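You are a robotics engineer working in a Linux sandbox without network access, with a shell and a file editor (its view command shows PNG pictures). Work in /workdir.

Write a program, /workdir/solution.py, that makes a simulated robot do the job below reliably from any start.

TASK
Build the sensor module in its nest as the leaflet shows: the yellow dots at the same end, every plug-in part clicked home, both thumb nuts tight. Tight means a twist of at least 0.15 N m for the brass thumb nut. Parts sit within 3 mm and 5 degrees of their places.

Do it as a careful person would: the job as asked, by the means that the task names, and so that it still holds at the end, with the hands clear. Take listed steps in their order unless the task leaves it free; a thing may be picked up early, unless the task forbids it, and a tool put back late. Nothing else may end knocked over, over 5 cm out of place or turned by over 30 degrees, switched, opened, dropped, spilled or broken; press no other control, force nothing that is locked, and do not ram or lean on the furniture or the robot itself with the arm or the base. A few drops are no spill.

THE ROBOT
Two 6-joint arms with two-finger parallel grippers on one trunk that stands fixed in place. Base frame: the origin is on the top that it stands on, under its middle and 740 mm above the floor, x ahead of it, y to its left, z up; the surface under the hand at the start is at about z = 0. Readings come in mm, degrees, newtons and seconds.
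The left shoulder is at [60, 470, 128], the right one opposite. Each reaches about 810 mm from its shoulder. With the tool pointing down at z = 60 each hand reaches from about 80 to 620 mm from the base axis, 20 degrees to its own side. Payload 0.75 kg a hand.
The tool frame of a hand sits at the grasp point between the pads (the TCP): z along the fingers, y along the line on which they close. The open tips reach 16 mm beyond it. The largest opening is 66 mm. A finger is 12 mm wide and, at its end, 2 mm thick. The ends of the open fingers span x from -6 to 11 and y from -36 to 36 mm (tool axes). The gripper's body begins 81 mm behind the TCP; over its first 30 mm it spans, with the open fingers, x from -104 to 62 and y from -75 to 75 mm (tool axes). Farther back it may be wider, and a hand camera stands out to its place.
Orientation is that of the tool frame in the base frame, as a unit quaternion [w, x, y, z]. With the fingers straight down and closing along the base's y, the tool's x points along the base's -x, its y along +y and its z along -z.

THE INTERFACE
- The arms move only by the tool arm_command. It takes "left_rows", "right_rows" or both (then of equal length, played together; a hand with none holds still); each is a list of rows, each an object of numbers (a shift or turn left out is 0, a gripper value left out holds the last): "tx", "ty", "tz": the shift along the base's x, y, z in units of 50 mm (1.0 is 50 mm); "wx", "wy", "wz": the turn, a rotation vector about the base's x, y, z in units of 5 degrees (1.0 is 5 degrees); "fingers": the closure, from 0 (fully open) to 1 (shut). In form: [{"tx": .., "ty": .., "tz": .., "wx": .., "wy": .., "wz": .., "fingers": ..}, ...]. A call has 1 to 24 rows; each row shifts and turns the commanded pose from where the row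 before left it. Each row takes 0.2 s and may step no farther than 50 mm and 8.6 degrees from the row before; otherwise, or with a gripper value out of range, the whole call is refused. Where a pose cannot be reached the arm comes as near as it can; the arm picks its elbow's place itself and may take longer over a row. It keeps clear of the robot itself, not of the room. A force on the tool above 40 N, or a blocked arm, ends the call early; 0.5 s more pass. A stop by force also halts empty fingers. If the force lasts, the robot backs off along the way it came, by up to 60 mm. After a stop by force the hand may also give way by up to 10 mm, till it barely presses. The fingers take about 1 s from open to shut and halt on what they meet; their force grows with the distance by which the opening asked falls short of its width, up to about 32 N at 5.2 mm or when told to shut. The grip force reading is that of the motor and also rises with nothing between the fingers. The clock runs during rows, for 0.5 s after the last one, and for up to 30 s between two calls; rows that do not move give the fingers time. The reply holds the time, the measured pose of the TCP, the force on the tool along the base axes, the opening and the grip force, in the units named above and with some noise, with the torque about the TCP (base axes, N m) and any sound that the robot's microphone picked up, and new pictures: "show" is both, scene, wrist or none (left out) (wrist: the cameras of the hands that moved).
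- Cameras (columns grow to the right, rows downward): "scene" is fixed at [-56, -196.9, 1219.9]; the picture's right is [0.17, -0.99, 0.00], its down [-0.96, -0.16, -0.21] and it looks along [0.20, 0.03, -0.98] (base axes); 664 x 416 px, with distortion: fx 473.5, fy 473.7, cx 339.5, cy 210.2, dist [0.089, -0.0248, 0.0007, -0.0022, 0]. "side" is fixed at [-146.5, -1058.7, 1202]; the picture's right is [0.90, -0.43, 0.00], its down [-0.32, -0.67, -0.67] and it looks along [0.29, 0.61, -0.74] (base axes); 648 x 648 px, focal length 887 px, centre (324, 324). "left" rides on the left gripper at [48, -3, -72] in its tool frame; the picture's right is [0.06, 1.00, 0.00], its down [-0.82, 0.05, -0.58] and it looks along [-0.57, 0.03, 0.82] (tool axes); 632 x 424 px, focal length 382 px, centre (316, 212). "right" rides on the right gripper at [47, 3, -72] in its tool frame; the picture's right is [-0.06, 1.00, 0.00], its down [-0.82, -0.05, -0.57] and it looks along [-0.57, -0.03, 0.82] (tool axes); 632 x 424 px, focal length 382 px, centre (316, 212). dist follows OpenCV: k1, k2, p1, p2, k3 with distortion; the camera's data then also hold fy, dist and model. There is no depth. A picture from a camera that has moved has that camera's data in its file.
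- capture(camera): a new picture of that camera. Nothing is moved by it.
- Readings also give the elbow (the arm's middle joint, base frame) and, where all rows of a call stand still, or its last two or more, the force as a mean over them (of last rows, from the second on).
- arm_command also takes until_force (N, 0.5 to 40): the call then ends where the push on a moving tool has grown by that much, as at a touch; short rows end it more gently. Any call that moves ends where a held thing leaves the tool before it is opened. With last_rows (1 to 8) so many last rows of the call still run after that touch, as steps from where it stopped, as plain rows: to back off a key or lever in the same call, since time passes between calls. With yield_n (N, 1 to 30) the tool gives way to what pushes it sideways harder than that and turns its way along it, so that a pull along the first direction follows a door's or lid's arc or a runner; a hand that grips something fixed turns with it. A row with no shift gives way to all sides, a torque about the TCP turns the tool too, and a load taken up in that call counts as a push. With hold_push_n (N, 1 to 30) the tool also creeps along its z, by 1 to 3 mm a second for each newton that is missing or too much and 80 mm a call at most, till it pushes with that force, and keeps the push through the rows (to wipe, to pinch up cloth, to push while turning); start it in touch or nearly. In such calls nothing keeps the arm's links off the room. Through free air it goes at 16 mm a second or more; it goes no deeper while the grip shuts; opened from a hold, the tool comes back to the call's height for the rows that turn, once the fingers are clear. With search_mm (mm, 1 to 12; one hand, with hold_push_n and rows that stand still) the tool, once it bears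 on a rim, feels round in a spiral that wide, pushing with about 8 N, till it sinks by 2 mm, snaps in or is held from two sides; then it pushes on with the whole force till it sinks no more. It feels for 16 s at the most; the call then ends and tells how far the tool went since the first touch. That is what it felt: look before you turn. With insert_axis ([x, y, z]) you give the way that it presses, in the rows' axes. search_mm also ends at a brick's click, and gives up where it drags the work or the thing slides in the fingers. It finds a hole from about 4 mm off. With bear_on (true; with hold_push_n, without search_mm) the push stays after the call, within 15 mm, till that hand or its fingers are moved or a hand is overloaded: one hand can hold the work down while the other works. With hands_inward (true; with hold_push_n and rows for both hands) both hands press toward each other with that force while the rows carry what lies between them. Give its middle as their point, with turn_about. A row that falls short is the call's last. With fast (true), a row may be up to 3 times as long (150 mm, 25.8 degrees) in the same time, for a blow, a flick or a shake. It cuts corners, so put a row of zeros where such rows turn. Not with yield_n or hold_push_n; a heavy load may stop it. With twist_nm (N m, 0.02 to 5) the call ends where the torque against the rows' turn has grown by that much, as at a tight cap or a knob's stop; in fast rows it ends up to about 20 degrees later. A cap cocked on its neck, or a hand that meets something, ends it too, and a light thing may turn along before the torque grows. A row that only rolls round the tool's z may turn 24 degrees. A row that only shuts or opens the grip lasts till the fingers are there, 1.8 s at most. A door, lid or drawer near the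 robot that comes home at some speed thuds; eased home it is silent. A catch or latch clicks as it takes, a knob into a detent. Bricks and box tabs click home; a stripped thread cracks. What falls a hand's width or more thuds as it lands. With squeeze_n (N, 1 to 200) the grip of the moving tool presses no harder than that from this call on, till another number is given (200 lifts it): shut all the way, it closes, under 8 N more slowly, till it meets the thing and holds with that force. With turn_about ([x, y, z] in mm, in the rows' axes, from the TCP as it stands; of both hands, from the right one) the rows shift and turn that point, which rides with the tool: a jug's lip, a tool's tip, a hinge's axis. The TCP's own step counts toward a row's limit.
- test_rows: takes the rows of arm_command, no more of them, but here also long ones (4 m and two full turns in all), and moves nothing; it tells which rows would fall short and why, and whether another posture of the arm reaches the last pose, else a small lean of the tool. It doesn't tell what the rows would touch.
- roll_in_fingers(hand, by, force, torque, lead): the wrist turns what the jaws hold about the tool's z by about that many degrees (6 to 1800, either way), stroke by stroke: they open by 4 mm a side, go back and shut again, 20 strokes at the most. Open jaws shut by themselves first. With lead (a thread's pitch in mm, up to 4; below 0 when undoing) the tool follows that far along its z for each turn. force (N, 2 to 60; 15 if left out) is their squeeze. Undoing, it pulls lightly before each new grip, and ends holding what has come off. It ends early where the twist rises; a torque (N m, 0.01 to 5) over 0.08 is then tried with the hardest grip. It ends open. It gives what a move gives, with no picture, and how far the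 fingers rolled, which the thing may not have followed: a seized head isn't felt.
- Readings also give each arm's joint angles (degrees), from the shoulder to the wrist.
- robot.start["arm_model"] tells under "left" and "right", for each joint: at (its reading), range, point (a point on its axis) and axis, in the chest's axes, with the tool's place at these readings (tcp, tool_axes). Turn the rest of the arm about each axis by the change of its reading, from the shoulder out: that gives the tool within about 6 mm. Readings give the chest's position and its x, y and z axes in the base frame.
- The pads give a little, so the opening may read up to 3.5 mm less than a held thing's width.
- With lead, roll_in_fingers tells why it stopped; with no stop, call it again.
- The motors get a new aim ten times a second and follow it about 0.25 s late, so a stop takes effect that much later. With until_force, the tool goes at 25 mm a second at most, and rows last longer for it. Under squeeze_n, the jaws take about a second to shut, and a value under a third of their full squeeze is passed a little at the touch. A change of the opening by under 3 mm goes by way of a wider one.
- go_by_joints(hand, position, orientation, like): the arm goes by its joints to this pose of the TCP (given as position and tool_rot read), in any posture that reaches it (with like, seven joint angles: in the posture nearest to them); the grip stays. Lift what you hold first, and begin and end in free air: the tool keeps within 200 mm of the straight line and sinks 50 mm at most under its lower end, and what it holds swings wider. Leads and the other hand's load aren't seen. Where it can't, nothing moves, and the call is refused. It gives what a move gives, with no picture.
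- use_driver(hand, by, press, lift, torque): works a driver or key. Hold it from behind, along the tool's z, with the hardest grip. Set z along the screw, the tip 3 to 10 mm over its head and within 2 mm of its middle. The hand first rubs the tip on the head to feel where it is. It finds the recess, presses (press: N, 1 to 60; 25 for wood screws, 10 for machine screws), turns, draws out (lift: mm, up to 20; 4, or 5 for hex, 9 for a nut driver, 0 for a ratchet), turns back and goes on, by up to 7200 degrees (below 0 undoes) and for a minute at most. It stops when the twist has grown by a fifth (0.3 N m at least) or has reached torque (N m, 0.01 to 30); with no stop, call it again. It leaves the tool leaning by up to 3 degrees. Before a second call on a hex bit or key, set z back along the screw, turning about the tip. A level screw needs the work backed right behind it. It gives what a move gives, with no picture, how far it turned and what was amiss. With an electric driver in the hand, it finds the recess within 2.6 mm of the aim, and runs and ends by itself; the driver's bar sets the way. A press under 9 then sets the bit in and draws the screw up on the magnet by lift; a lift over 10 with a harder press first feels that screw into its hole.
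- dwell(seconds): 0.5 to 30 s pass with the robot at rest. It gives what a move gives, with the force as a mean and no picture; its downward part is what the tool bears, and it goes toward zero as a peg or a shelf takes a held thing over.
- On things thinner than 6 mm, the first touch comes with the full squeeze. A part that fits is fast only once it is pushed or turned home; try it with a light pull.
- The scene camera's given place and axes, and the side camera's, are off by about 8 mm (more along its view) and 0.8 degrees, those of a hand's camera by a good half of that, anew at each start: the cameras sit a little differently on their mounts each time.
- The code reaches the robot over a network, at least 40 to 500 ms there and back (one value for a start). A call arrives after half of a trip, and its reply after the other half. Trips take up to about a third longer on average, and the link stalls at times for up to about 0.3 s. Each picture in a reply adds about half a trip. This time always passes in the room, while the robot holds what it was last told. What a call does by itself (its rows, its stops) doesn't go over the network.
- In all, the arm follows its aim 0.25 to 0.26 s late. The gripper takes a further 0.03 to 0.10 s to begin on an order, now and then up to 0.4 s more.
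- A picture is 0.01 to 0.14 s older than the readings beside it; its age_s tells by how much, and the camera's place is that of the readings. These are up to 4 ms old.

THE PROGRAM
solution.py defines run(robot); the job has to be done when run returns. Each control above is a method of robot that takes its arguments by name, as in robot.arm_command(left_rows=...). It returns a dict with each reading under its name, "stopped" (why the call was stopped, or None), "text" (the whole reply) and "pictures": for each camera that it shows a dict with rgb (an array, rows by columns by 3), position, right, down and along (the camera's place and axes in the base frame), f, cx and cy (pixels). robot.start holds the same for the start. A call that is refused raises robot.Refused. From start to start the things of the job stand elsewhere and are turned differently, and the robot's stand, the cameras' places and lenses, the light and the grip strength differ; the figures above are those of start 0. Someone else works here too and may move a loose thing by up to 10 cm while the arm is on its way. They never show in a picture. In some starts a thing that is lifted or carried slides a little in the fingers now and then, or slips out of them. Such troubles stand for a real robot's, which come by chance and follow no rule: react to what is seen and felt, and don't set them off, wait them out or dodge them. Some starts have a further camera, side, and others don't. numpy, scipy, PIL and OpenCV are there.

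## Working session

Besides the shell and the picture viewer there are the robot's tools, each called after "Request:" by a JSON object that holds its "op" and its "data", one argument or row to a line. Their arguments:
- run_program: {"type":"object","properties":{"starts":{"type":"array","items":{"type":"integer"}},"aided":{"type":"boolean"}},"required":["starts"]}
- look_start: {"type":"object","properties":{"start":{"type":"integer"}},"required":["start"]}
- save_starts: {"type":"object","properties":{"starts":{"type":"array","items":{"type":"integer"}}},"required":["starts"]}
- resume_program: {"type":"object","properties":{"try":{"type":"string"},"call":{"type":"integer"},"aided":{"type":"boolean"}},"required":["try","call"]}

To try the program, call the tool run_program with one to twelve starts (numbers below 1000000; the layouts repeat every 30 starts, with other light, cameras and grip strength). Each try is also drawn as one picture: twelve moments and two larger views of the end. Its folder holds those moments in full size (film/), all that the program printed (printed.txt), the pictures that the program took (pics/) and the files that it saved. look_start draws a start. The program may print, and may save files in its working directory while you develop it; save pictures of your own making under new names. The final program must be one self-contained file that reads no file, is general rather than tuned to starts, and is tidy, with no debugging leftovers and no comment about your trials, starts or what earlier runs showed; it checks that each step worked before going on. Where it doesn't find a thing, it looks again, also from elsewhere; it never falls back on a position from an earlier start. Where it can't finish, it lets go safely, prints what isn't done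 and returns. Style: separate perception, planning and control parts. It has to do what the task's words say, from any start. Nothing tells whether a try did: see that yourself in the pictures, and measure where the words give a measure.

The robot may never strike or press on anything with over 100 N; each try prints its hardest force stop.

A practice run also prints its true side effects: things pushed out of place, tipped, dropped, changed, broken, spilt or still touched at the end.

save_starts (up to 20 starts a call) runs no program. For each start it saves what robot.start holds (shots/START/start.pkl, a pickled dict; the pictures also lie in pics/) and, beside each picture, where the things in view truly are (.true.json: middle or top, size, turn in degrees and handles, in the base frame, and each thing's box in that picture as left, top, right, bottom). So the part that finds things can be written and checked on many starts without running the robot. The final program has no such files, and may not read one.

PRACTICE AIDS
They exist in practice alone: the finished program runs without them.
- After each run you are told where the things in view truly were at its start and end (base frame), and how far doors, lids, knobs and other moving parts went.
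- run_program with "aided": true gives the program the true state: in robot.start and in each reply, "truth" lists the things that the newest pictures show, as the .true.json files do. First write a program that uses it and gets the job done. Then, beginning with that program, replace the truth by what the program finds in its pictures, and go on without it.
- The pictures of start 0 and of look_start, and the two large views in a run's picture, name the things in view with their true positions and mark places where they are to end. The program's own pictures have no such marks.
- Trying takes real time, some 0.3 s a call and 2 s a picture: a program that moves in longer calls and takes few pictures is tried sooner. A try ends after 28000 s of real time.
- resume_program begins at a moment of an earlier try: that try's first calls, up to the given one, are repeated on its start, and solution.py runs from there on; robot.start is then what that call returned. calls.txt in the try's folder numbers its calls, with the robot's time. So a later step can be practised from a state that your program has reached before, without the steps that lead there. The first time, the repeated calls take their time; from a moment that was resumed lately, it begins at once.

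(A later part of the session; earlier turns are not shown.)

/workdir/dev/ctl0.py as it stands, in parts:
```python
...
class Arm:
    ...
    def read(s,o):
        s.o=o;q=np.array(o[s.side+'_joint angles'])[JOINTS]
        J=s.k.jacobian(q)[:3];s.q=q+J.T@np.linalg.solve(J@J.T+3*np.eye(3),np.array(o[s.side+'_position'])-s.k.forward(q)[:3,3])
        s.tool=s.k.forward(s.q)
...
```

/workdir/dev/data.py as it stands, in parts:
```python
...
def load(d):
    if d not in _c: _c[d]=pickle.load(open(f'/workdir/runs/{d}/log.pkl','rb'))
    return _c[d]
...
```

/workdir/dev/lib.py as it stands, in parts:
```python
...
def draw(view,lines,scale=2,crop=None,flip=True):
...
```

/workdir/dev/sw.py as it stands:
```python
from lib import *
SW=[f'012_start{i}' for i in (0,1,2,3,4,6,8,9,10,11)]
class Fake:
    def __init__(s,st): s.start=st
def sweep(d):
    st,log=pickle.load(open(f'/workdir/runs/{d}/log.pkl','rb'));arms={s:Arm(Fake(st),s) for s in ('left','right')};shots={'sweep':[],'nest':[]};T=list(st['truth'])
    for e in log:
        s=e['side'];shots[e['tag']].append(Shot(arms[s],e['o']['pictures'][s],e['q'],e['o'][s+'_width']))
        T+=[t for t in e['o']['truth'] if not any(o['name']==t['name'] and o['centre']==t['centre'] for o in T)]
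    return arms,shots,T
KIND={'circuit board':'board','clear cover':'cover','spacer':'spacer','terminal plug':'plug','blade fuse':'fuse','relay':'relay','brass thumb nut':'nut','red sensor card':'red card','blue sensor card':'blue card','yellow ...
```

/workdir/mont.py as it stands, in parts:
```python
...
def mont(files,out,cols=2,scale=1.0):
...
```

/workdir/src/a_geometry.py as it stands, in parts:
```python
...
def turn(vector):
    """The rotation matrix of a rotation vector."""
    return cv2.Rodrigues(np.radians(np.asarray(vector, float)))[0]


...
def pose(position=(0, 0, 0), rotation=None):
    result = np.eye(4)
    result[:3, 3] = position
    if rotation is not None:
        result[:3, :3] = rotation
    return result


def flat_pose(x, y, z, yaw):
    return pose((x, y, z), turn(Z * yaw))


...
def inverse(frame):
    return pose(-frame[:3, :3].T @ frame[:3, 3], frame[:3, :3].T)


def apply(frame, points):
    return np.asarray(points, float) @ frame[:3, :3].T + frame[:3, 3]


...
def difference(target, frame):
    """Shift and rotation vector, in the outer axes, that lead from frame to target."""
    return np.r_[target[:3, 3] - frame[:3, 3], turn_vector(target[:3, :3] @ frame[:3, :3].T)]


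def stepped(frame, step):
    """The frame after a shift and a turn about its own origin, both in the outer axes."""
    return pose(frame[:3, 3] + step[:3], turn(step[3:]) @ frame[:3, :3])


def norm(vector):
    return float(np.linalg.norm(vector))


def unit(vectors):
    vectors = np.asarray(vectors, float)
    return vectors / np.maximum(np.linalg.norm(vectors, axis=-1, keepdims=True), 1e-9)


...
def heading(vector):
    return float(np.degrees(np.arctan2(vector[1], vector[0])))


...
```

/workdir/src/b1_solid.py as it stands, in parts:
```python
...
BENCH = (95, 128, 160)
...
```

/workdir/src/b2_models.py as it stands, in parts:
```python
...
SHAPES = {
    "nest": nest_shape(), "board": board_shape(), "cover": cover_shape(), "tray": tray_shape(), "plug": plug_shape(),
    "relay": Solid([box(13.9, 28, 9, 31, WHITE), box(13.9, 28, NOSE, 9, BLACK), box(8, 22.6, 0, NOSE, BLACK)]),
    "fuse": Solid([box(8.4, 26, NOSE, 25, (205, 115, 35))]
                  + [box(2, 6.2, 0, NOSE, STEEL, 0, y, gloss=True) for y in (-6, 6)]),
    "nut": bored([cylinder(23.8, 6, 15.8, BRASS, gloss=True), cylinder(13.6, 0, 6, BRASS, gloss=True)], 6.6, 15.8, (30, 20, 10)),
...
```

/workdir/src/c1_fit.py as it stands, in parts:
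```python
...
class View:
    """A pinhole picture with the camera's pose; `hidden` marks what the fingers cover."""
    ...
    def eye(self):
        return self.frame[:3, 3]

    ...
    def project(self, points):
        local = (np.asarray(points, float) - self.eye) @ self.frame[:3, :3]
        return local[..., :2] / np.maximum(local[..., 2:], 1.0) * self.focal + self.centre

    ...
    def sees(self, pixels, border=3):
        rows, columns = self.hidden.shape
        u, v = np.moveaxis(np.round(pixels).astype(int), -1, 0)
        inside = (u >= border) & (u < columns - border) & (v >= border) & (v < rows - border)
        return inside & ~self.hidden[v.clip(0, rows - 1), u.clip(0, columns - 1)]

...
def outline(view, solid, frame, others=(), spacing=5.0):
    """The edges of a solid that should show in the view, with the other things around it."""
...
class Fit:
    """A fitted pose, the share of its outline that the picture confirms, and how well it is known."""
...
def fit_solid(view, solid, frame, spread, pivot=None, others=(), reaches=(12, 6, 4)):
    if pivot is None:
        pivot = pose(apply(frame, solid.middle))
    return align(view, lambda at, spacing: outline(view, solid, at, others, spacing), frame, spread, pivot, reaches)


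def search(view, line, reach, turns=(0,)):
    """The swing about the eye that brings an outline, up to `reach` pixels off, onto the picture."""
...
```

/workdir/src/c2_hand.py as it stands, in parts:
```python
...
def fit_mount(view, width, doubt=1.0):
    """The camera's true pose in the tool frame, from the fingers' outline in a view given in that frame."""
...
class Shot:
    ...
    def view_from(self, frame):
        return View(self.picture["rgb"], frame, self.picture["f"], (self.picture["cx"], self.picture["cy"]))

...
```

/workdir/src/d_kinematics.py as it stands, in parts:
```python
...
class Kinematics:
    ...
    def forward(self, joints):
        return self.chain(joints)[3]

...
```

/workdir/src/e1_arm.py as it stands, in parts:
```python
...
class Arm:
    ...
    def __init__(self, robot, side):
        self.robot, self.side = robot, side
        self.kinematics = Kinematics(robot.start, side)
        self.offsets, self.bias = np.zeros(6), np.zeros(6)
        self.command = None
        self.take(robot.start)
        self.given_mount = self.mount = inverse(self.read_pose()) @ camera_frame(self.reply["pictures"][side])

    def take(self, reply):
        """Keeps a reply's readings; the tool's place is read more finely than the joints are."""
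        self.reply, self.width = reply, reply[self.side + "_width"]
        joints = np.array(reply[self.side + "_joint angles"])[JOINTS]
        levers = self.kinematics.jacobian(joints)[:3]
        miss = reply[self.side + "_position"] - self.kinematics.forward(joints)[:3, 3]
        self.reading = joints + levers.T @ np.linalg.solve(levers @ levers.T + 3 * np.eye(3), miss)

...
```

View /workdir/pics/a.png

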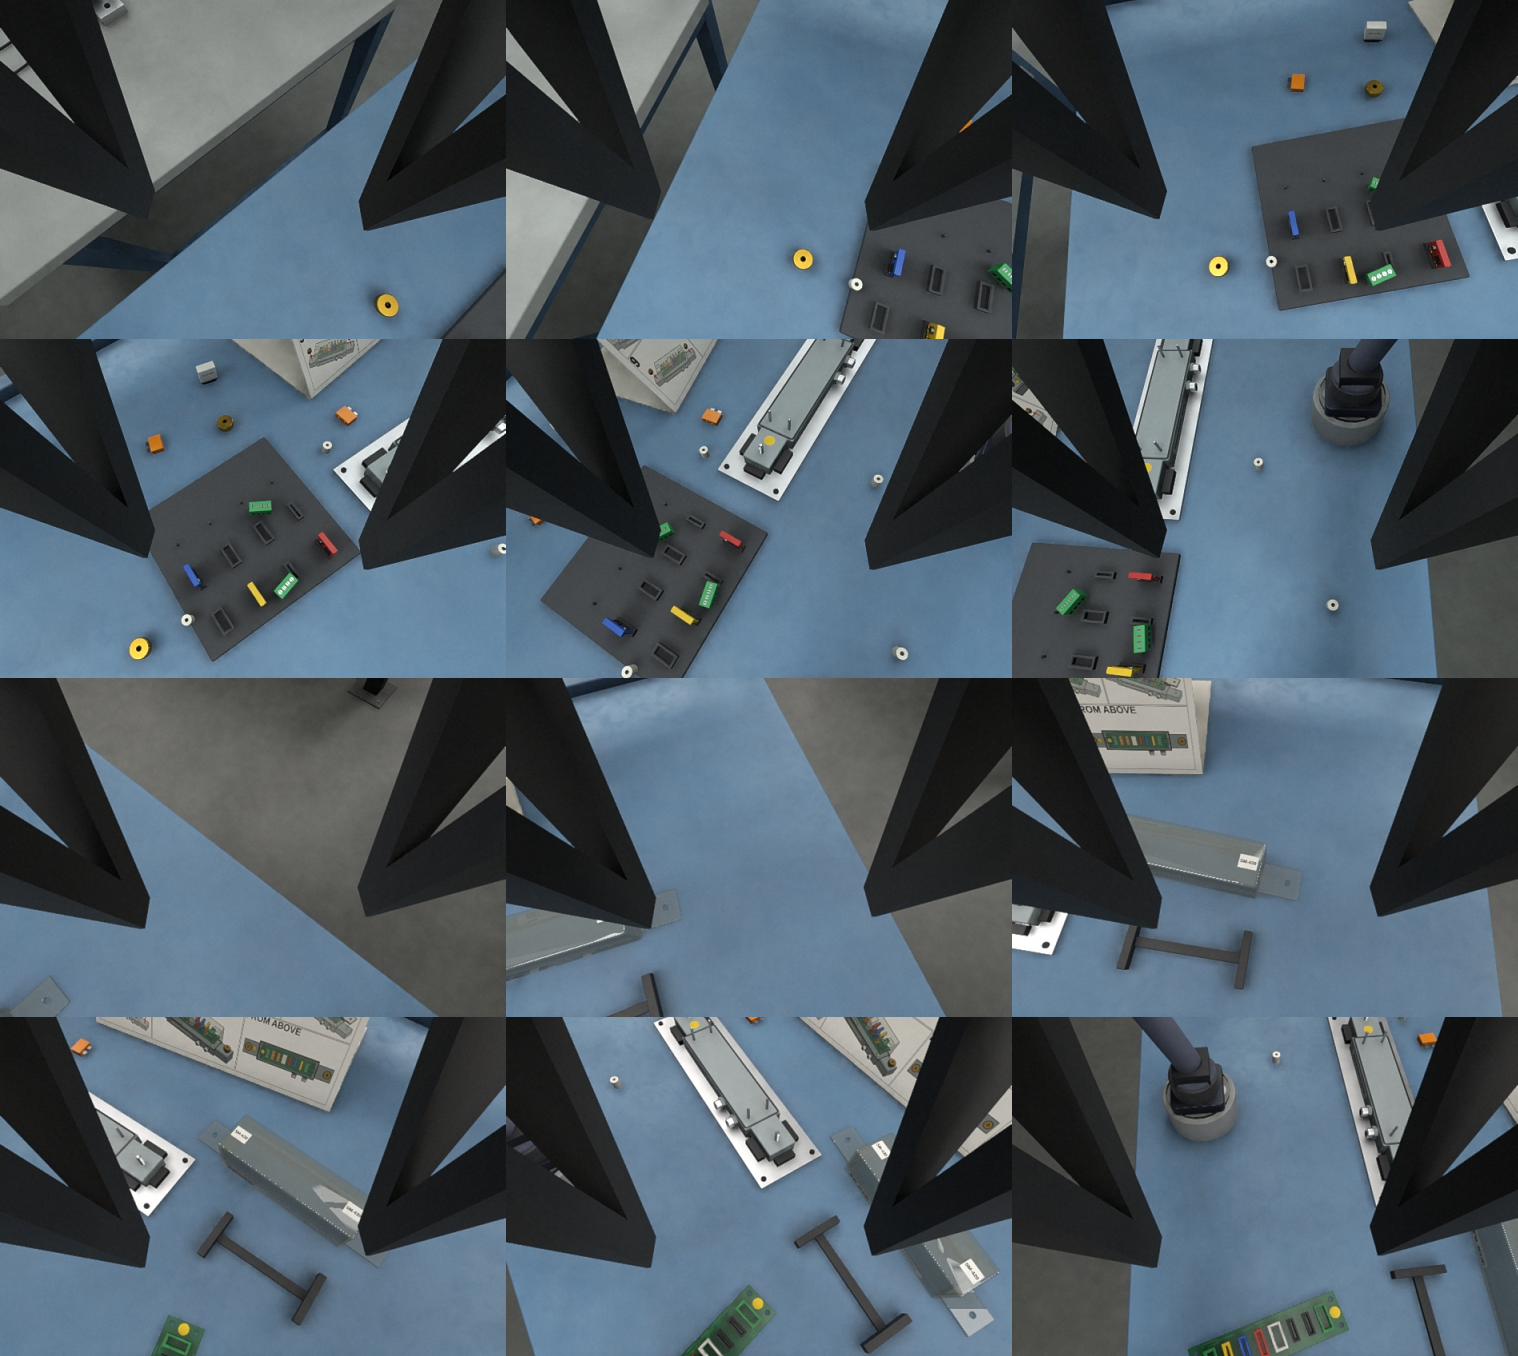

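```bash
cd /workdir; python - <<'E'
s=open('src/c2_hand.py').read()
s=s.replace('''        return View(self.picture["rgb"], frame, self.picture["f"], (self.picture["cx"], self.picture["cy"]))''','''        picture = self.picture
        return View(picture["rgb"] * self.arm.gain, frame, picture["f"], (picture["cx"], picture["cy"]))''')
s+='''

def calibrate_camera(arm, shots):
    """Sets an arm's white balance from the bench's blue and its camera's mount from the fingers."""
    pixels = np.concatenate([shot.picture["rgb"][::6, ::6].reshape(-1, 3) for shot in shots]).astype(float)
    red, green, blue = pixels.T + 1
    bench = (blue > 1.3 * red) & (green > 1.1 * red) & (blue > 1.05 * green) & (blue > 70)
    if bench.sum() > 500:
        arm.gain = (BENCH / np.median(pixels[bench], axis=0)).astype(np.float32)
    fits = sorted((fit_mount(shot.view_from(arm.given_mount), shot.width) for shot in shots), key=lambda fit: -fit.support)
    steps = [difference(fit.frame, arm.given_mount) for fit in fits[:5] if fit.support > 0.75 * fits[0].support]
    arm.mount = stepped(arm.given_mount, np.median(steps, axis=0))
'''
open('src/c2_hand.py','w').write(s)
s=open('src/e1_arm.py').read()
s=s.replace("        self.command = None\n        self.take(robot.start)","        self.command, self.gain = None, np.ones(3, np.float32)\n        self.take(robot.start)")
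open('src/e1_arm.py','w').write(s)
E
cat > src/c3_layout.py <<'E'
# =============================================================================
# Perception: colours, and the large things as seen from above
# =============================================================================

AREA_LOW, AREA_HIGH = np.array([-200.0, -860.0]), np.array([800.0, 860.0])


def colour_masks(rgb):
    """Sorts white-balanced colours into the classes that the things of the job have."""
    hue, saturation, value = np.moveaxis(cv2.cvtColor(rgb.astype(np.float32), cv2.COLOR_RGB2HSV), -1, 0)
    vivid = (saturation > 0.42) & (saturation * value > 22)
    blue = (hue > 195) & (hue < 245)
    return {"bench": blue & (saturation > 0.27) & (saturation < 0.62) & (value > 62),
            "dark": (value < 105) & (saturation < 0.25),
            "light": (value >= 105) & (saturation < 0.25),
            "clear": (hue > 150) & (hue < 235) & (saturation > 0.05) & (saturation < 0.3) & (value > 85),
            "white": (value >= 112) & (saturation < 0.2),
            "red": vivid & ((hue < 14) | (hue > 340)),
            "orange": vivid & (hue >= 14) & (hue < 36),
            "yellow": vivid & (hue >= 36) & (hue < 70),
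            "green": (saturation > 0.3) & (saturation * value > 16) & (hue > 100) & (hue < 170),
            "blue": blue & (hue > 214) & (saturation > 0.62) & (value > 70)}


class Mosaic:
    """The share of the views that show each colour class at each place of a level plane."""

    CELL = 4.0

    def __init__(self, views, height):
        xs, ys = (np.arange(low, high, self.CELL) for low, high in zip(AREA_LOW, AREA_HIGH))
        self.points = np.stack([*np.meshgrid(xs, ys, indexing="ij"), np.full((len(xs), len(ys)), float(height))], -1)
        self.share, total = {}, np.full(self.points.shape[:2], 1e-6)
        for view in views:
            pixels = view.project(self.points)
            steepness = -unit(self.points - view.eye)[..., 2]
            weight = view.sees(pixels) * (view.depth(self.points) > 20) * steepness ** 4
            total += weight
            for name, mask in colour_masks(view.colours(pixels)).items():
                self.share[name] = self.share.get(name, 0) + weight * mask
        self.share = {name: (share / total).astype(np.float32) for name, share in self.share.items()}
        self.seen = total > 1e-3

    def rectangles(self, inside, outside, length, width, count=3):
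        """The likeliest places and turns of a rectangle of one look on a ground of another."""
        reach = int((np.hypot(length, width) / 2 + 24) / self.CELL)
        grid = np.stack(np.meshgrid(*[np.arange(-reach, reach + 1) * self.CELL] * 2, indexing="ij"), -1)
        yaws, scores = np.arange(0, 180, 5), []
        for yaw in yaws:
            beyond = (np.abs(grid @ turn(Z * yaw)[:2, :2]) - [length / 2, width / 2]).max(-1)
            core, ring = beyond < 0, (beyond > 4) & (beyond < 24)
            scores.append(sum(cv2.filter2D(field, -1, (kernel / kernel.sum()).astype(np.float32), borderType=0)
                              for field, kernel in ((inside, core), (outside, ring))))
        best, found = np.max(scores, 0), []
        for _ in range(count):
            cell = np.unravel_index(best.argmax(), best.shape)
            found.append(flat_pose(*self.points[cell][:2], 0, yaws[np.argmax([score[cell] for score in scores])]))
            best[np.linalg.norm(self.points - self.points[cell], axis=2) < length / 2] = -np.inf
        return found


def coverage(view, solid, frame):
    """How much of a thing's top the view has in sight, in pixels."""
    grid = np.stack(np.meshgrid(*np.linspace(solid.low, solid.high, 9).T[:2], solid.high[2]), -1).reshape(-1, 3)
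    points = apply(frame, grid)
    depth = view.depth(points)
    return float((view.sees(view.project(points)) * (depth > 20) / np.maximum(depth, 250)).mean() * view.focal)


def locate(view, solid, frame, others=(), reach=70, spread=(15, 15, 15, 5, 5, 5), turns=range(-8, 9, 2)):
    """Fits a thing whose place in the picture is only roughly known."""
    frame = search(view, outline(view, solid, frame, others, 7), reach, turns) @ frame
    return fit_solid(view, solid, frame, spread, others=others, reaches=(14, 8, 5, 4))


# kind: height at which it is looked for, its colours, the size of that patch, the turns that it may have
LARGE = {"nest": (12, ("light",), 350, 100, (0, 180)), "tray": (8, ("dark",), 209, 219, (0, 90, 180, 270)),
         "board": (4, ("green",), 180, 46, (0, 180)), "cover": (30, ("clear",), 230, 66, (0,))}


def find_large(kind, views, taken=()):
    """The best fit of a large thing and the view that gave it, leaving out the places of things already found."""
    height, colours, length, width, turns = LARGE[kind]
    solid, mosaic = SHAPES[kind], Mosaic(views, height)
    inside = sum(mosaic.share[name] for name in colours)
    for other, frame in taken:
        local = apply(inverse(frame), mosaic.points)[..., :2]
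        inside[((local > other.low[:2] - 5) & (local < other.high[:2] + 5)).all(-1)] = 0
    best = Fit(np.eye(4)), None
    for place in mosaic.rectangles(inside, mosaic.share["bench"] - inside, length, width):
        for yaw in turns:
            frame = place @ flat_pose(0, 0, 0, yaw) @ pose(-solid.middle * [1, 1, 0])
            view = max(views, key=lambda view: coverage(view, solid, frame))
            fit = locate(view, solid, frame, reach=45)
            if fit.count > 100 and fit.support > best[0].support:
                best = fit, view
        if best[0].support > 0.55:
            break
    return best
E
cat > src/c4_calibration.py <<'E'
# =============================================================================
# Perception: the joints' true zeros, from views of the nest
# =============================================================================

def levelled(frame):
    return flat_pose(*frame[:2, 3], 0, heading(frame[:3, 0]))


class Calibration:
    """Finds the joint offsets of both arms, and the nest's place, that make all views of it agree."""

    OFFSET_SPREAD = np.array([1.2, 0.4, 0.4, 2.5, 2.5, 2.5])
    VIEW_SPREAD = np.array([0.5, 0.5, 0.6, 0.35, 0.35, 0.12])

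    def __init__(self, arms):
        self.arms, self.sightings, self.nest = arms, [], None

    def add(self, shot, fit):
        """Takes in a fit of the nest made with the present offsets."""
        middle = fit.frame @ pose(SHAPES["nest"].middle)
        doubt = np.linalg.inv(fit.information + 1e-4 * np.eye(6)) + np.diag(self.VIEW_SPREAD ** 2)
        self.sightings.append((shot, inverse(shot.tool) @ middle, np.linalg.cholesky(np.linalg.inv(doubt)).T))
        if self.nest is None:
            self.nest = levelled(fit.frame)

    def misses(self, unknowns):
        offsets = dict(zip(self.arms, unknowns[:12].reshape(2, 6)))
        middle = flat_pose(*unknowns[12:14], 0, unknowns[14]) @ pose(SHAPES["nest"].middle)
        rows = [weights @ difference(shot.arm.kinematics.forward(shot.reading + offsets[shot.arm]) @ seen, middle)
                for shot, seen, weights in self.sightings]
        return np.concatenate(rows + [offset / self.OFFSET_SPREAD for offset in offsets.values()])

    def solve(self):
        start = np.r_[self.arms[0].offsets, self.arms[1].offsets, self.nest[:2, 3], heading(self.nest[:3, 0])]
        start = least_squares(self.misses, start, max_nfev=6).x
        unknowns = least_squares(self.misses, start, loss="soft_l1", f_scale=2.0, max_nfev=8).x
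        self.arms[0].offsets, self.arms[1].offsets = unknowns[:12].reshape(2, 6)
        self.nest = flat_pose(*unknowns[12:14], 0, unknowns[14])
E
cd dev; cat > t16.py <<'E'
from sw import *
res={}
for d in SW:
    t=time.time();arms,shots,T=sweep(d)
    for a in arms.values(): calibrate_camera(a,[s for s in shots['sweep'] if s.arm is a])
    t1=time.time();views=[s.view() for s in shots['sweep']];fit,v=find_large('nest',views);t2=time.time()
    C=Calibration(list(arms.values()));C.add(shots['sweep'][views.index(v)],fit);C.solve();sup=[]
    for s in shots['nest']:
        f=locate(s.view(),SHAPES['nest'],C.nest,reach=90);sup.append(f.support)
        if f.support>.45: C.add(s,f);C.solve()
    print(d,arms['left'].gain,'nest',round(fit.support,2),np.array(sup),C.nest[:2,3],round(heading(C.nest[:3,0]),1),'rms',np.sqrt(np.mean(C.misses(np.r_[arms['left'].offsets,arms['right'].offsets,C.nest[:2,3],heading(C.nest[:3,0])])**2)).round(2),np.round([t1-t,t2-t1,time.time()-t2],1))
    res[d]=({k:(a.gain,a.mount,a.offsets) for k,a in arms.items()},C.nest)
pickle.dump(res,open('sw.pkl','wb'))
E
python t16.py
```

```text
012_start0 [1.   1.04 1.04] nest 0.55 [0.69 0.73 0.76 0.63 0.67 0.67 0.55 0.52] [ 267.98 -101.67] -90.0 rms 0.97 [0.2 1.1 1.9]
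012_start1 [1.08 1.09 1.1 ] nest 0.68 [0.67 0.72 0.77 0.65 0.69 0.73 0.59] [ 216.81 -148.57] -89.5 rms 1.92 [0.2 0.8 1.7]
012_start2 [1.07 1.21 1.36] nest 0.56 [0.58 0.67 0.69 0.49 0.68 0.68 0.57 0.51] [ 269.65 -101.11] -90.2 rms 1.67 [0.2 0.7 2. ]
012_start3 [0.59 0.61 0.65] nest 0.68 [0.65 0.65 0.73 0.48 0.7  0.74 0.46 0.66] [222.39 -47.7 ] -89.8 rms 2.86 [0.2 0.7 2.1]
012_start4 [0.88 0.89 0.88] nest 0.57 [0.64 0.7  0.72 0.6  0.68 0.72 0.54 0.64] [272.68   0.65] -89.6 rms 0.73 [0.2 0.7 2. ]
012_start6 [1.06 1.14 1.25] nest 0.52 [0.71 0.74 0.72 0.61 0.67 0.66 0.51 0.57] [271.89  -1.81] -90.0 rms 0.68 [0.2 1.1 1.9]
012_start8 [1.   1.03 1.07] nest 0.57 [0.71 0.74 0.77 0.65 0.7  0.73 0.55 0.64] [271.03   2.5 ] -89.6 rms 2.14 [0.2 0.8 2.4]
012_start9 [0.9  0.98 1.05] nest 0.55 [0.66 0.69 0.72 0.56 0.67 0.73 0.63 0.66] [276.25  -1.38] -90.4 rms 0.8 [0.2 1.2 2.4]
012_start10 [1.22 1.22 1.19] nest 0.56 [0.63 0.67 0.74 0.56 0.65 0.7  0.51 0.55] [268.65 -98.52] -89.7 rms 1.06 [0.2 0.8 2.1]
012_start11 [1.09 1.13 1.15] nest 0.67 [0.69 0.74 0.75 0.64 0.72 0.73 0.54 0.65] [223.46 -46.8 ] -89.1 rms 2.33 [0.2 0.9 2.9]
```

```bash
cd /workdir/dev; cat > t17.py <<'E'
from sw import *
res=pickle.load(open('sw.pkl','rb'));ims=[]
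for d in (SW[3],SW[6],SW[9]):
    arms,shots,T=sweep(d)
    for k,a in arms.items(): a.gain,a.mount,a.offsets=res[d][0][k];print(d,k,a.offsets,difference(a.mount,a.given_mount))
    N=res[d][1];S=SHAPES['nest']
    for s in shots['nest']:
        v=s.view();f=locate(v,S,N,reach=90);g=fit_solid(v,S,N,(5,5,5,2,2,2),reaches=(10,6,4,3));h=fit_solid(v,S,f.frame,(15,15,15,5,5,5),reaches=(10,6,4,3))
        print(s.arm.side[0],round(f.support,2),difference(f.frame,N),round(g.support,2),difference(g.frame,N),round(h.support,2),difference(h.frame,N),s.picture.get('age_s'))
E
python t17.py
```

```text
012_start3 left [ 0.92  0.49 -0.38 -3.11 -0.09 -0.05] [-0.59  1.42  0.58  0.08  0.23  0.06]
012_start3 right [ 1.3   0.71 -0.62 -2.51 -0.78 -3.72] [ 0.92 -0.57 -1.22  0.33  0.06 -0.11]
l 0.65 [ 0.2   0.34  0.44 -0.05 -0.73 -0.19] 0.65 [ 0.2   0.34  0.43 -0.05 -0.71 -0.19] 0.65 [ 0.2   0.34  0.44 -0.05 -0.72 -0.19] 0.021
l 0.65 [ 2.83  2.65 -5.6   1.04 -0.91  0.51] 0.65 [ 2.74  2.61 -5.47  1.01 -0.89  0.5 ] 0.65 [ 2.84  2.66 -5.61  1.04 -0.91  0.51] 0.041
l 0.73 [-0.7  -0.62  0.03 -0.33 -0.26 -0.12] 0.73 [-0.7  -0.62  0.02 -0.32 -0.26 -0.12] 0.73 [-0.7  -0.62  0.03 -0.33 -0.26 -0.12] 0.028
l 0.48 [ 0.18 -0.13  0.76 -0.15 -0.21  0.06] 0.48 [ 0.18 -0.13  0.77 -0.16 -0.2   0.06] 0.48 [ 0.18 -0.13  0.77 -0.16 -0.2   0.06] 0.036
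r 0.7 [-0.62  0.05 -0.5   0.15 -0.27  0.03] 0.7 [-0.62  0.05 -0.5   0.14 -0.25  0.03] 0.7 [-0.62  0.05 -0.5   0.15 -0.25  0.03] 0.046
r 0.74 [-0.38  0.33 -0.16  0.22 -0.3   0.08] 0.74 [-0.38  0.33 -0.16  0.21 -0.3   0.08] 0.74 [-0.38  0.33 -0.16  0.22 -0.3   0.08] 0.043
r 0.46 [14.68 -9.05 -9.44  0.11 -2.59  0.01] 0.45 [14.04 -8.7  -9.13  0.08 -2.39 -0.06] 0.46 [14.76 -9.12 -9.5   0.12 -2.59  0.03] 0.044
r 0.66 [-0.32 -0.77  0.82  0.04  0.06  0.08] 0.66 [-0.32 -0.77  0.82  0.04  0.06  0.08] 0.66 [-0.32 -0.77  0.82  0.04  0.06  0.08] 0.019
012_start8 left [ 0.44  0.69 -0.23 -3.04  0.93  2.36] [ 1.05  0.75  2.28 -0.14  0.19  0.14]
012_start8 right [ 0.29  0.32 -0.6   0.39 -0.22  3.33] [-5.44  1.05  0.21  0.02 -0.03 -0.27]
l 0.71 [ 0.2  -0.02  0.23 -0.27 -0.39 -0.02] 0.71 [ 0.2  -0.02  0.23 -0.26 -0.37 -0.03] 0.71 [ 0.2  -0.02  0.23 -0.26 -0.38 -0.03] 0.051
l 0.74 [ 0.49  1.01 -1.89 -0.11  0.06  0.11] 0.74 [ 0.39  0.94 -1.74 -0.12  0.11  0.1 ] 0.74 [ 0.43  0.96 -1.8  -0.12  0.09  0.1 ] 0.038
l 0.77 [-0.25 -0.35  0.78 -0.61 -0.05 -0.07] 0.77 [-0.25 -0.35  0.76 -0.6  -0.05 -0.07] 0.77 [-0.25 -0.35  0.78 -0.61 -0.05 -0.07] 0.049
l 0.65 [ 0.03 -0.34  0.06 -0.27 -0.02 -0.03] 0.65 [ 0.03 -0.34  0.06 -0.27 -0.02 -0.03] 0.65 [ 0.03 -0.34  0.06 -0.27 -0.02 -0.03] 0.045
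r 0.7 [-0.51 -0.14  0.16 -0.14 -1.08  0.05] 0.71 [-0.52 -0.14  0.16 -0.14 -1.06  0.06] 0.71 [-0.51 -0.14  0.16 -0.14 -1.08  0.05] 0.037
r 0.73 [-0.54  0.52  0.18  0.2  -0.77  0.1 ] 0.73 [-0.54  0.52  0.18  0.2  -0.76  0.1 ] 0.73 [-0.54  0.52  0.18  0.2  -0.77  0.1 ] 0.037
r 0.55 [ 8.04 -6.03 -6.71 -0.69 -2.18 -0.75] 0.55 [ 5.99 -4.51 -5.38 -0.69 -1.69 -0.8 ] 0.55 [ 8.19 -6.15 -6.8  -0.69 -2.23 -0.74] 0.048
r 0.64 [ 0.19 -0.22  0.01 -0.14 -0.46 -0.09] 0.64 [ 0.18 -0.25  0.02 -0.14 -0.45 -0.09] 0.64 [ 0.18 -0.25  0.02 -0.14 -0.45 -0.09] 0.042
012_start11 left [-0.9   0.06  0.4   0.16  0.76  1.94] [ 2.51  0.61 -4.86 -0.45  0.07  0.18]
012_start11 right [-0.26  0.2  -0.49  2.46 -1.33 -1.74] [-0.79 -0.08  1.11  0.03 -0.06  0.06]
l 0.69 [-0.57 -0.7   0.53 -0.04  0.18  0.03] 0.69 [-0.57 -0.7   0.52 -0.04  0.19  0.03] 0.69 [-0.57 -0.7   0.52 -0.04  0.19  0.03] 0.095
l 0.74 [ 1.34  0.52 -2.17 -0.02 -0.29  0.17] 0.74 [ 1.32  0.5  -2.13 -0.03 -0.28  0.17] 0.74 [ 1.34  0.52 -2.18 -0.02 -0.29  0.17] 0.077
l 0.75 [ 0.39 -0.02  0.62 -0.1   0.03 -0.05] 0.75 [ 0.39 -0.02  0.61 -0.1   0.02 -0.05] 0.75 [ 0.39 -0.02  0.62 -0.1   0.03 -0.05] 0.085
l 0.64 [-0.68 -0.37 -0.26 -0.15  0.15  0.01] 0.64 [-0.68 -0.37 -0.26 -0.15  0.15  0.01] 0.64 [-0.68 -0.37 -0.26 -0.15  0.15  0.01] 0.1
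r 0.72 [ 0.47  0.83  1.09 -0.07 -0.83 -0.02] 0.72 [ 0.47  0.83  1.08 -0.06 -0.82 -0.02] 0.72 [ 0.47  0.83  1.09 -0.06 -0.83 -0.02] 0.084
r 0.73 [ 0.03  0.65  0.    0.05 -0.53  0.18] 0.73 [ 0.03  0.65  0.    0.05 -0.53  0.18] 0.73 [ 0.03  0.65  0.    0.05 -0.54  0.18] 0.076
r 0.53 [10.62 -3.73 -5.95 -0.44 -2.01 -0.83] 0.53 [10.5  -3.69 -5.88 -0.41 -1.97 -0.79] 0.54 [10.79 -3.84 -6.04 -0.39 -2.04 -0.74] 0.087
r 0.65 [-1.01 -0.27 -0.14 -0.24 -0.43 -0.06] 0.66 [-1.01 -0.26 -0.14 -0.24 -0.42 -0.06] 0.66 [-1.01 -0.26 -0.14 -0.24 -0.42 -0.06] 0.088
```

```bash
cd /workdir/dev; cat > t18.py <<'E'
from sw import *
res=pickle.load(open('sw.pkl','rb'));ims=[]
for d in (SW[3],SW[6]):
    st,log=pickle.load(open(f'/workdir/runs/{d}/log.pkl','rb'))
    for e in log:
        if e['tag']=='nest': print(e['side'],e['q'],e['qc']-e['q'],e['o']['clock'],e['o'][e['side']+'_contact_force'])
    arms,shots,T=sweep(d)
    for k,a in arms.items(): a.gain,a.mount,a.offsets=res[d][0][k]
    N=res[d][1];S=SHAPES['nest']
    for s in shots['nest'][1::5]:
        v=s.view();f=locate(v,S,N,reach=90);ims.append(draw(View(s.picture['rgb'],v.frame,v.focal,v.centre),[outline(v,S,f.frame).pixels,outline(v,S,N,spacing=10).pixels],1.2))
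mont(ims,'../pics/a.png',2,1)
E
python t18.py
```

```text
left [ 74.45  30.98  48.19   0.58 120.8    1.  ] [-0.21 -0.16 -0.86 -0.1   0.37  0.16] 17.3 [-6.8, 26.0, -12.0]
left [80.63 22.11 77.72 -0.19 80.21 97.1 ] [-0.01 -2.46  0.34  0.03 -0.41  0.  ] 20.6 [4.4, -21.2, 3.3]
left [ 84.3   21.34  80.32 -24.6   83.89 -75.2 ] [ 0.1  -2.47  0.29 -0.38  0.16 -0.32] 25.9 [2.5, -18.8, 0.0]
left [ 54.97 -10.94 130.19  31.39  46.11 -40.9 ] [-0.36 -1.52  0.34  0.42 -0.35 -0.35] 29.6 [8.0, -11.7, 1.3]
right [ 72.51  18.24  68.37   0.4  113.46   1.1 ] [-0.13 -0.07 -0.82  0.14 -0.17  0.24] 45.0 [-6.9, -16.9, -6.3]
right [ 63.38  10.89  94.59  -0.21  74.69 -98.2 ] [-0.17 -2.29  0.21  0.11 -0.27 -0.02] 48.3 [7.7, 15.8, 0.9]
right [ 95.8   22.32  88.03 -22.79  81.11 120.  ] [ 0.3  -0.01 -0.99 -0.4   0.58  0.48] 53.8 [2.7, -16.9, -3.0]
right [ 48.55 -20.   138.59  31.58  48.88 -44.6 ] [-0.16 -1.57  0.36  0.61 -0.39 -0.45] 57.9 [7.9, 9.8, 0.7]
left [ 64.6   30.02  49.82   0.4  120.3    0.9 ] [-0.18 -0.03 -1.12  0.07  0.34  0.21] 15.9 [-10.9, 21.2, -9.9]
left [70.76 21.26 79.1  -0.12 79.52 97.1 ] [ 0.12 -2.25 -0.03 -0.04 -0.06  0.06] 19.2 [7.7, -18.2, 2.2]
left [ 74.51  20.8   81.13 -24.79  83.93 -75.  ] [ 0.14 -2.42  0.22 -0.19 -0.07 -0.36] 24.4 [5.9, -16.3, 0.1]
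left [ 44.7  -11.49 130.97  31.61  46.08 -42.  ] [-0.19 -1.46  0.07  0.27 -0.19  0.45] 28.1 [9.5, -10.5, 0.3]
right [ 65.2   33.38  44.46   0.5  122.37   1.  ] [-0.14 -0.16 -1.36  0.01  0.62  0.24] 43.6 [-13.3, -26.6, -13.8]
right [ 57.36  21.03  79.31  -0.12  79.79 -96.7 ] [-0.14 -2.29  0.07  0.01 -0.37 -0.35] 46.8 [12.0, 19.4, 2.7]
right [ 86.07  32.18  71.77 -23.12  86.29 115.2 ] [ 0.12 -0.23 -1.02 -0.36  0.43  0.24] 52.3 [-0.4, -22.9, -2.8]
right [ 45.97  -9.81 128.91  31.19  46.3  -40.4 ] [-0.07 -1.67  0.33  0.36 -0.55 -0.39] 56.5 [9.4, 10.9, 0.0]
```

View /workdir/pics/a.png

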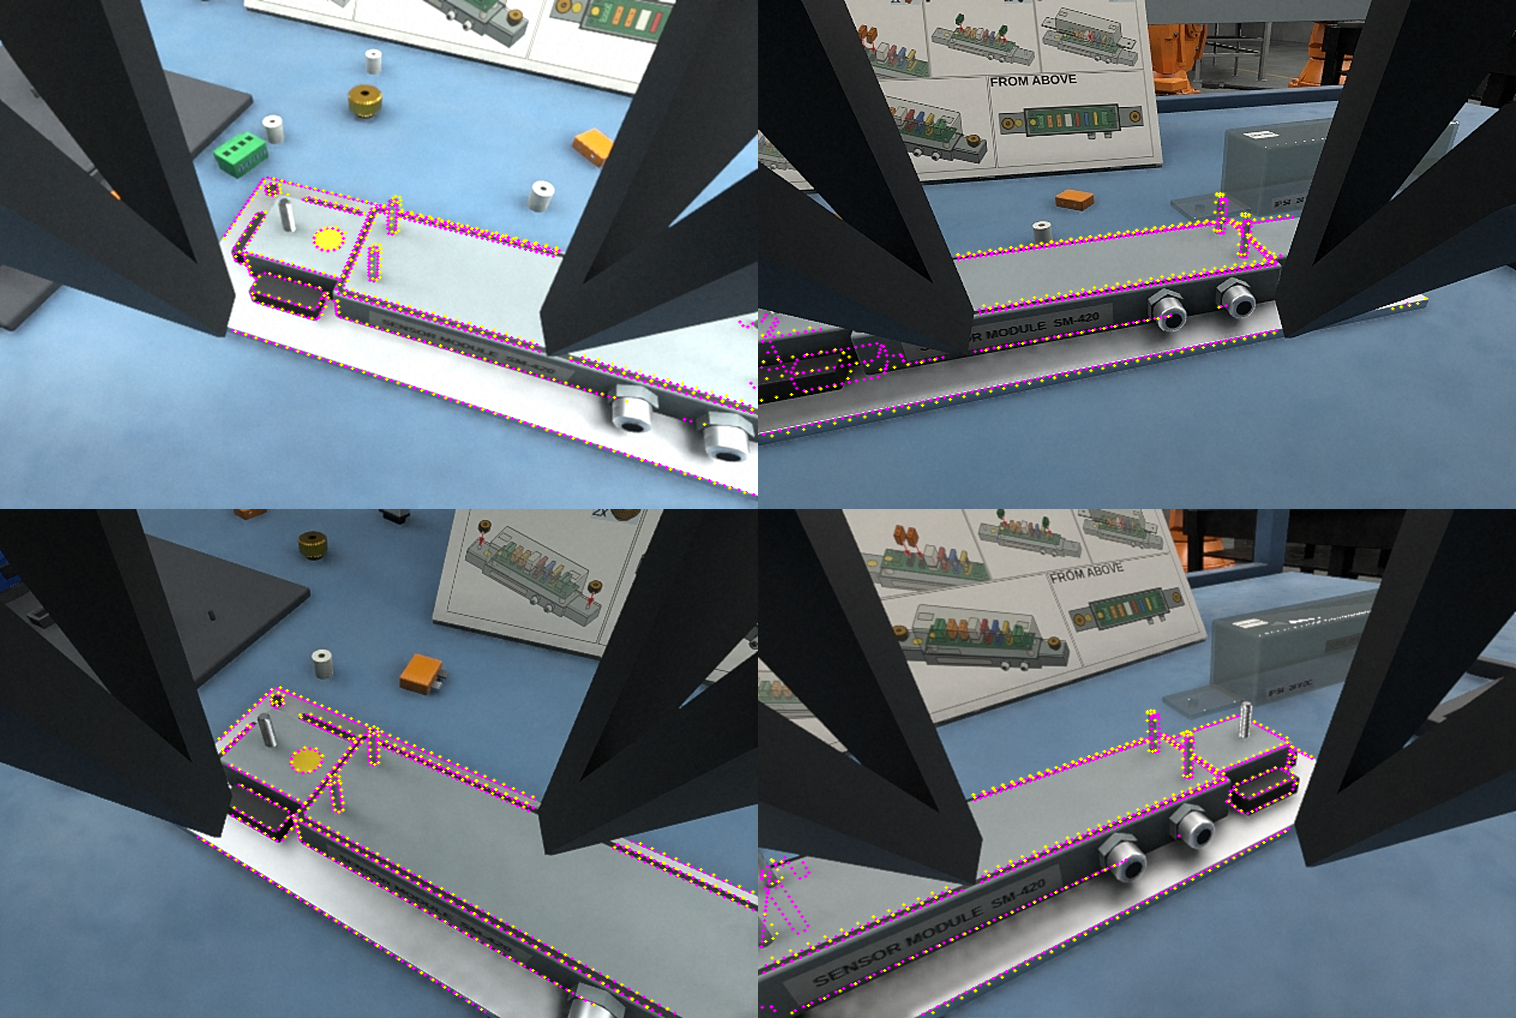

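```bash
cd /workdir && wc -l src/*.py dev/*.py
```

```text
   88 src/a_geometry.py
  117 src/b1_solid.py
   88 src/b2_models.py
  203 src/c1_fit.py
   89 src/c2_hand.py
   99 src/c3_layout.py
   38 src/c4_calibration.py
   80 src/d_kinematics.py
  130 src/e1_arm.py
    8 dev/an1.py
   18 dev/an2.py
   41 dev/bundle.py
   38 dev/ctl0.py
    8 dev/data.py
   38 dev/exp_cal.py
   30 dev/exp_ctl.py
   42 dev/exp_data.py
   20 dev/exp_noise.py
   29 dev/exp_sweep.py
   47 dev/kin0.py
   17 dev/lib.py
   13 dev/rect.py
   11 dev/sw.py
    7 dev/t1.py
   16 dev/t10.py
   39 dev/t11.py
   36 dev/t12.py
   22 dev/t13.py
   15 dev/t14.py
    6 dev/t15.py
   13 dev/t16.py
    9 dev/t17.py
   12 dev/t18.py
   57 dev/t2.py
    6 dev/t3.py
   22 dev/t4.py
   22 dev/t5.py
   11 dev/t6.py
    4 dev/t7.py
   41 dev/t8.py
   35 dev/t9.py
 1665 total
```

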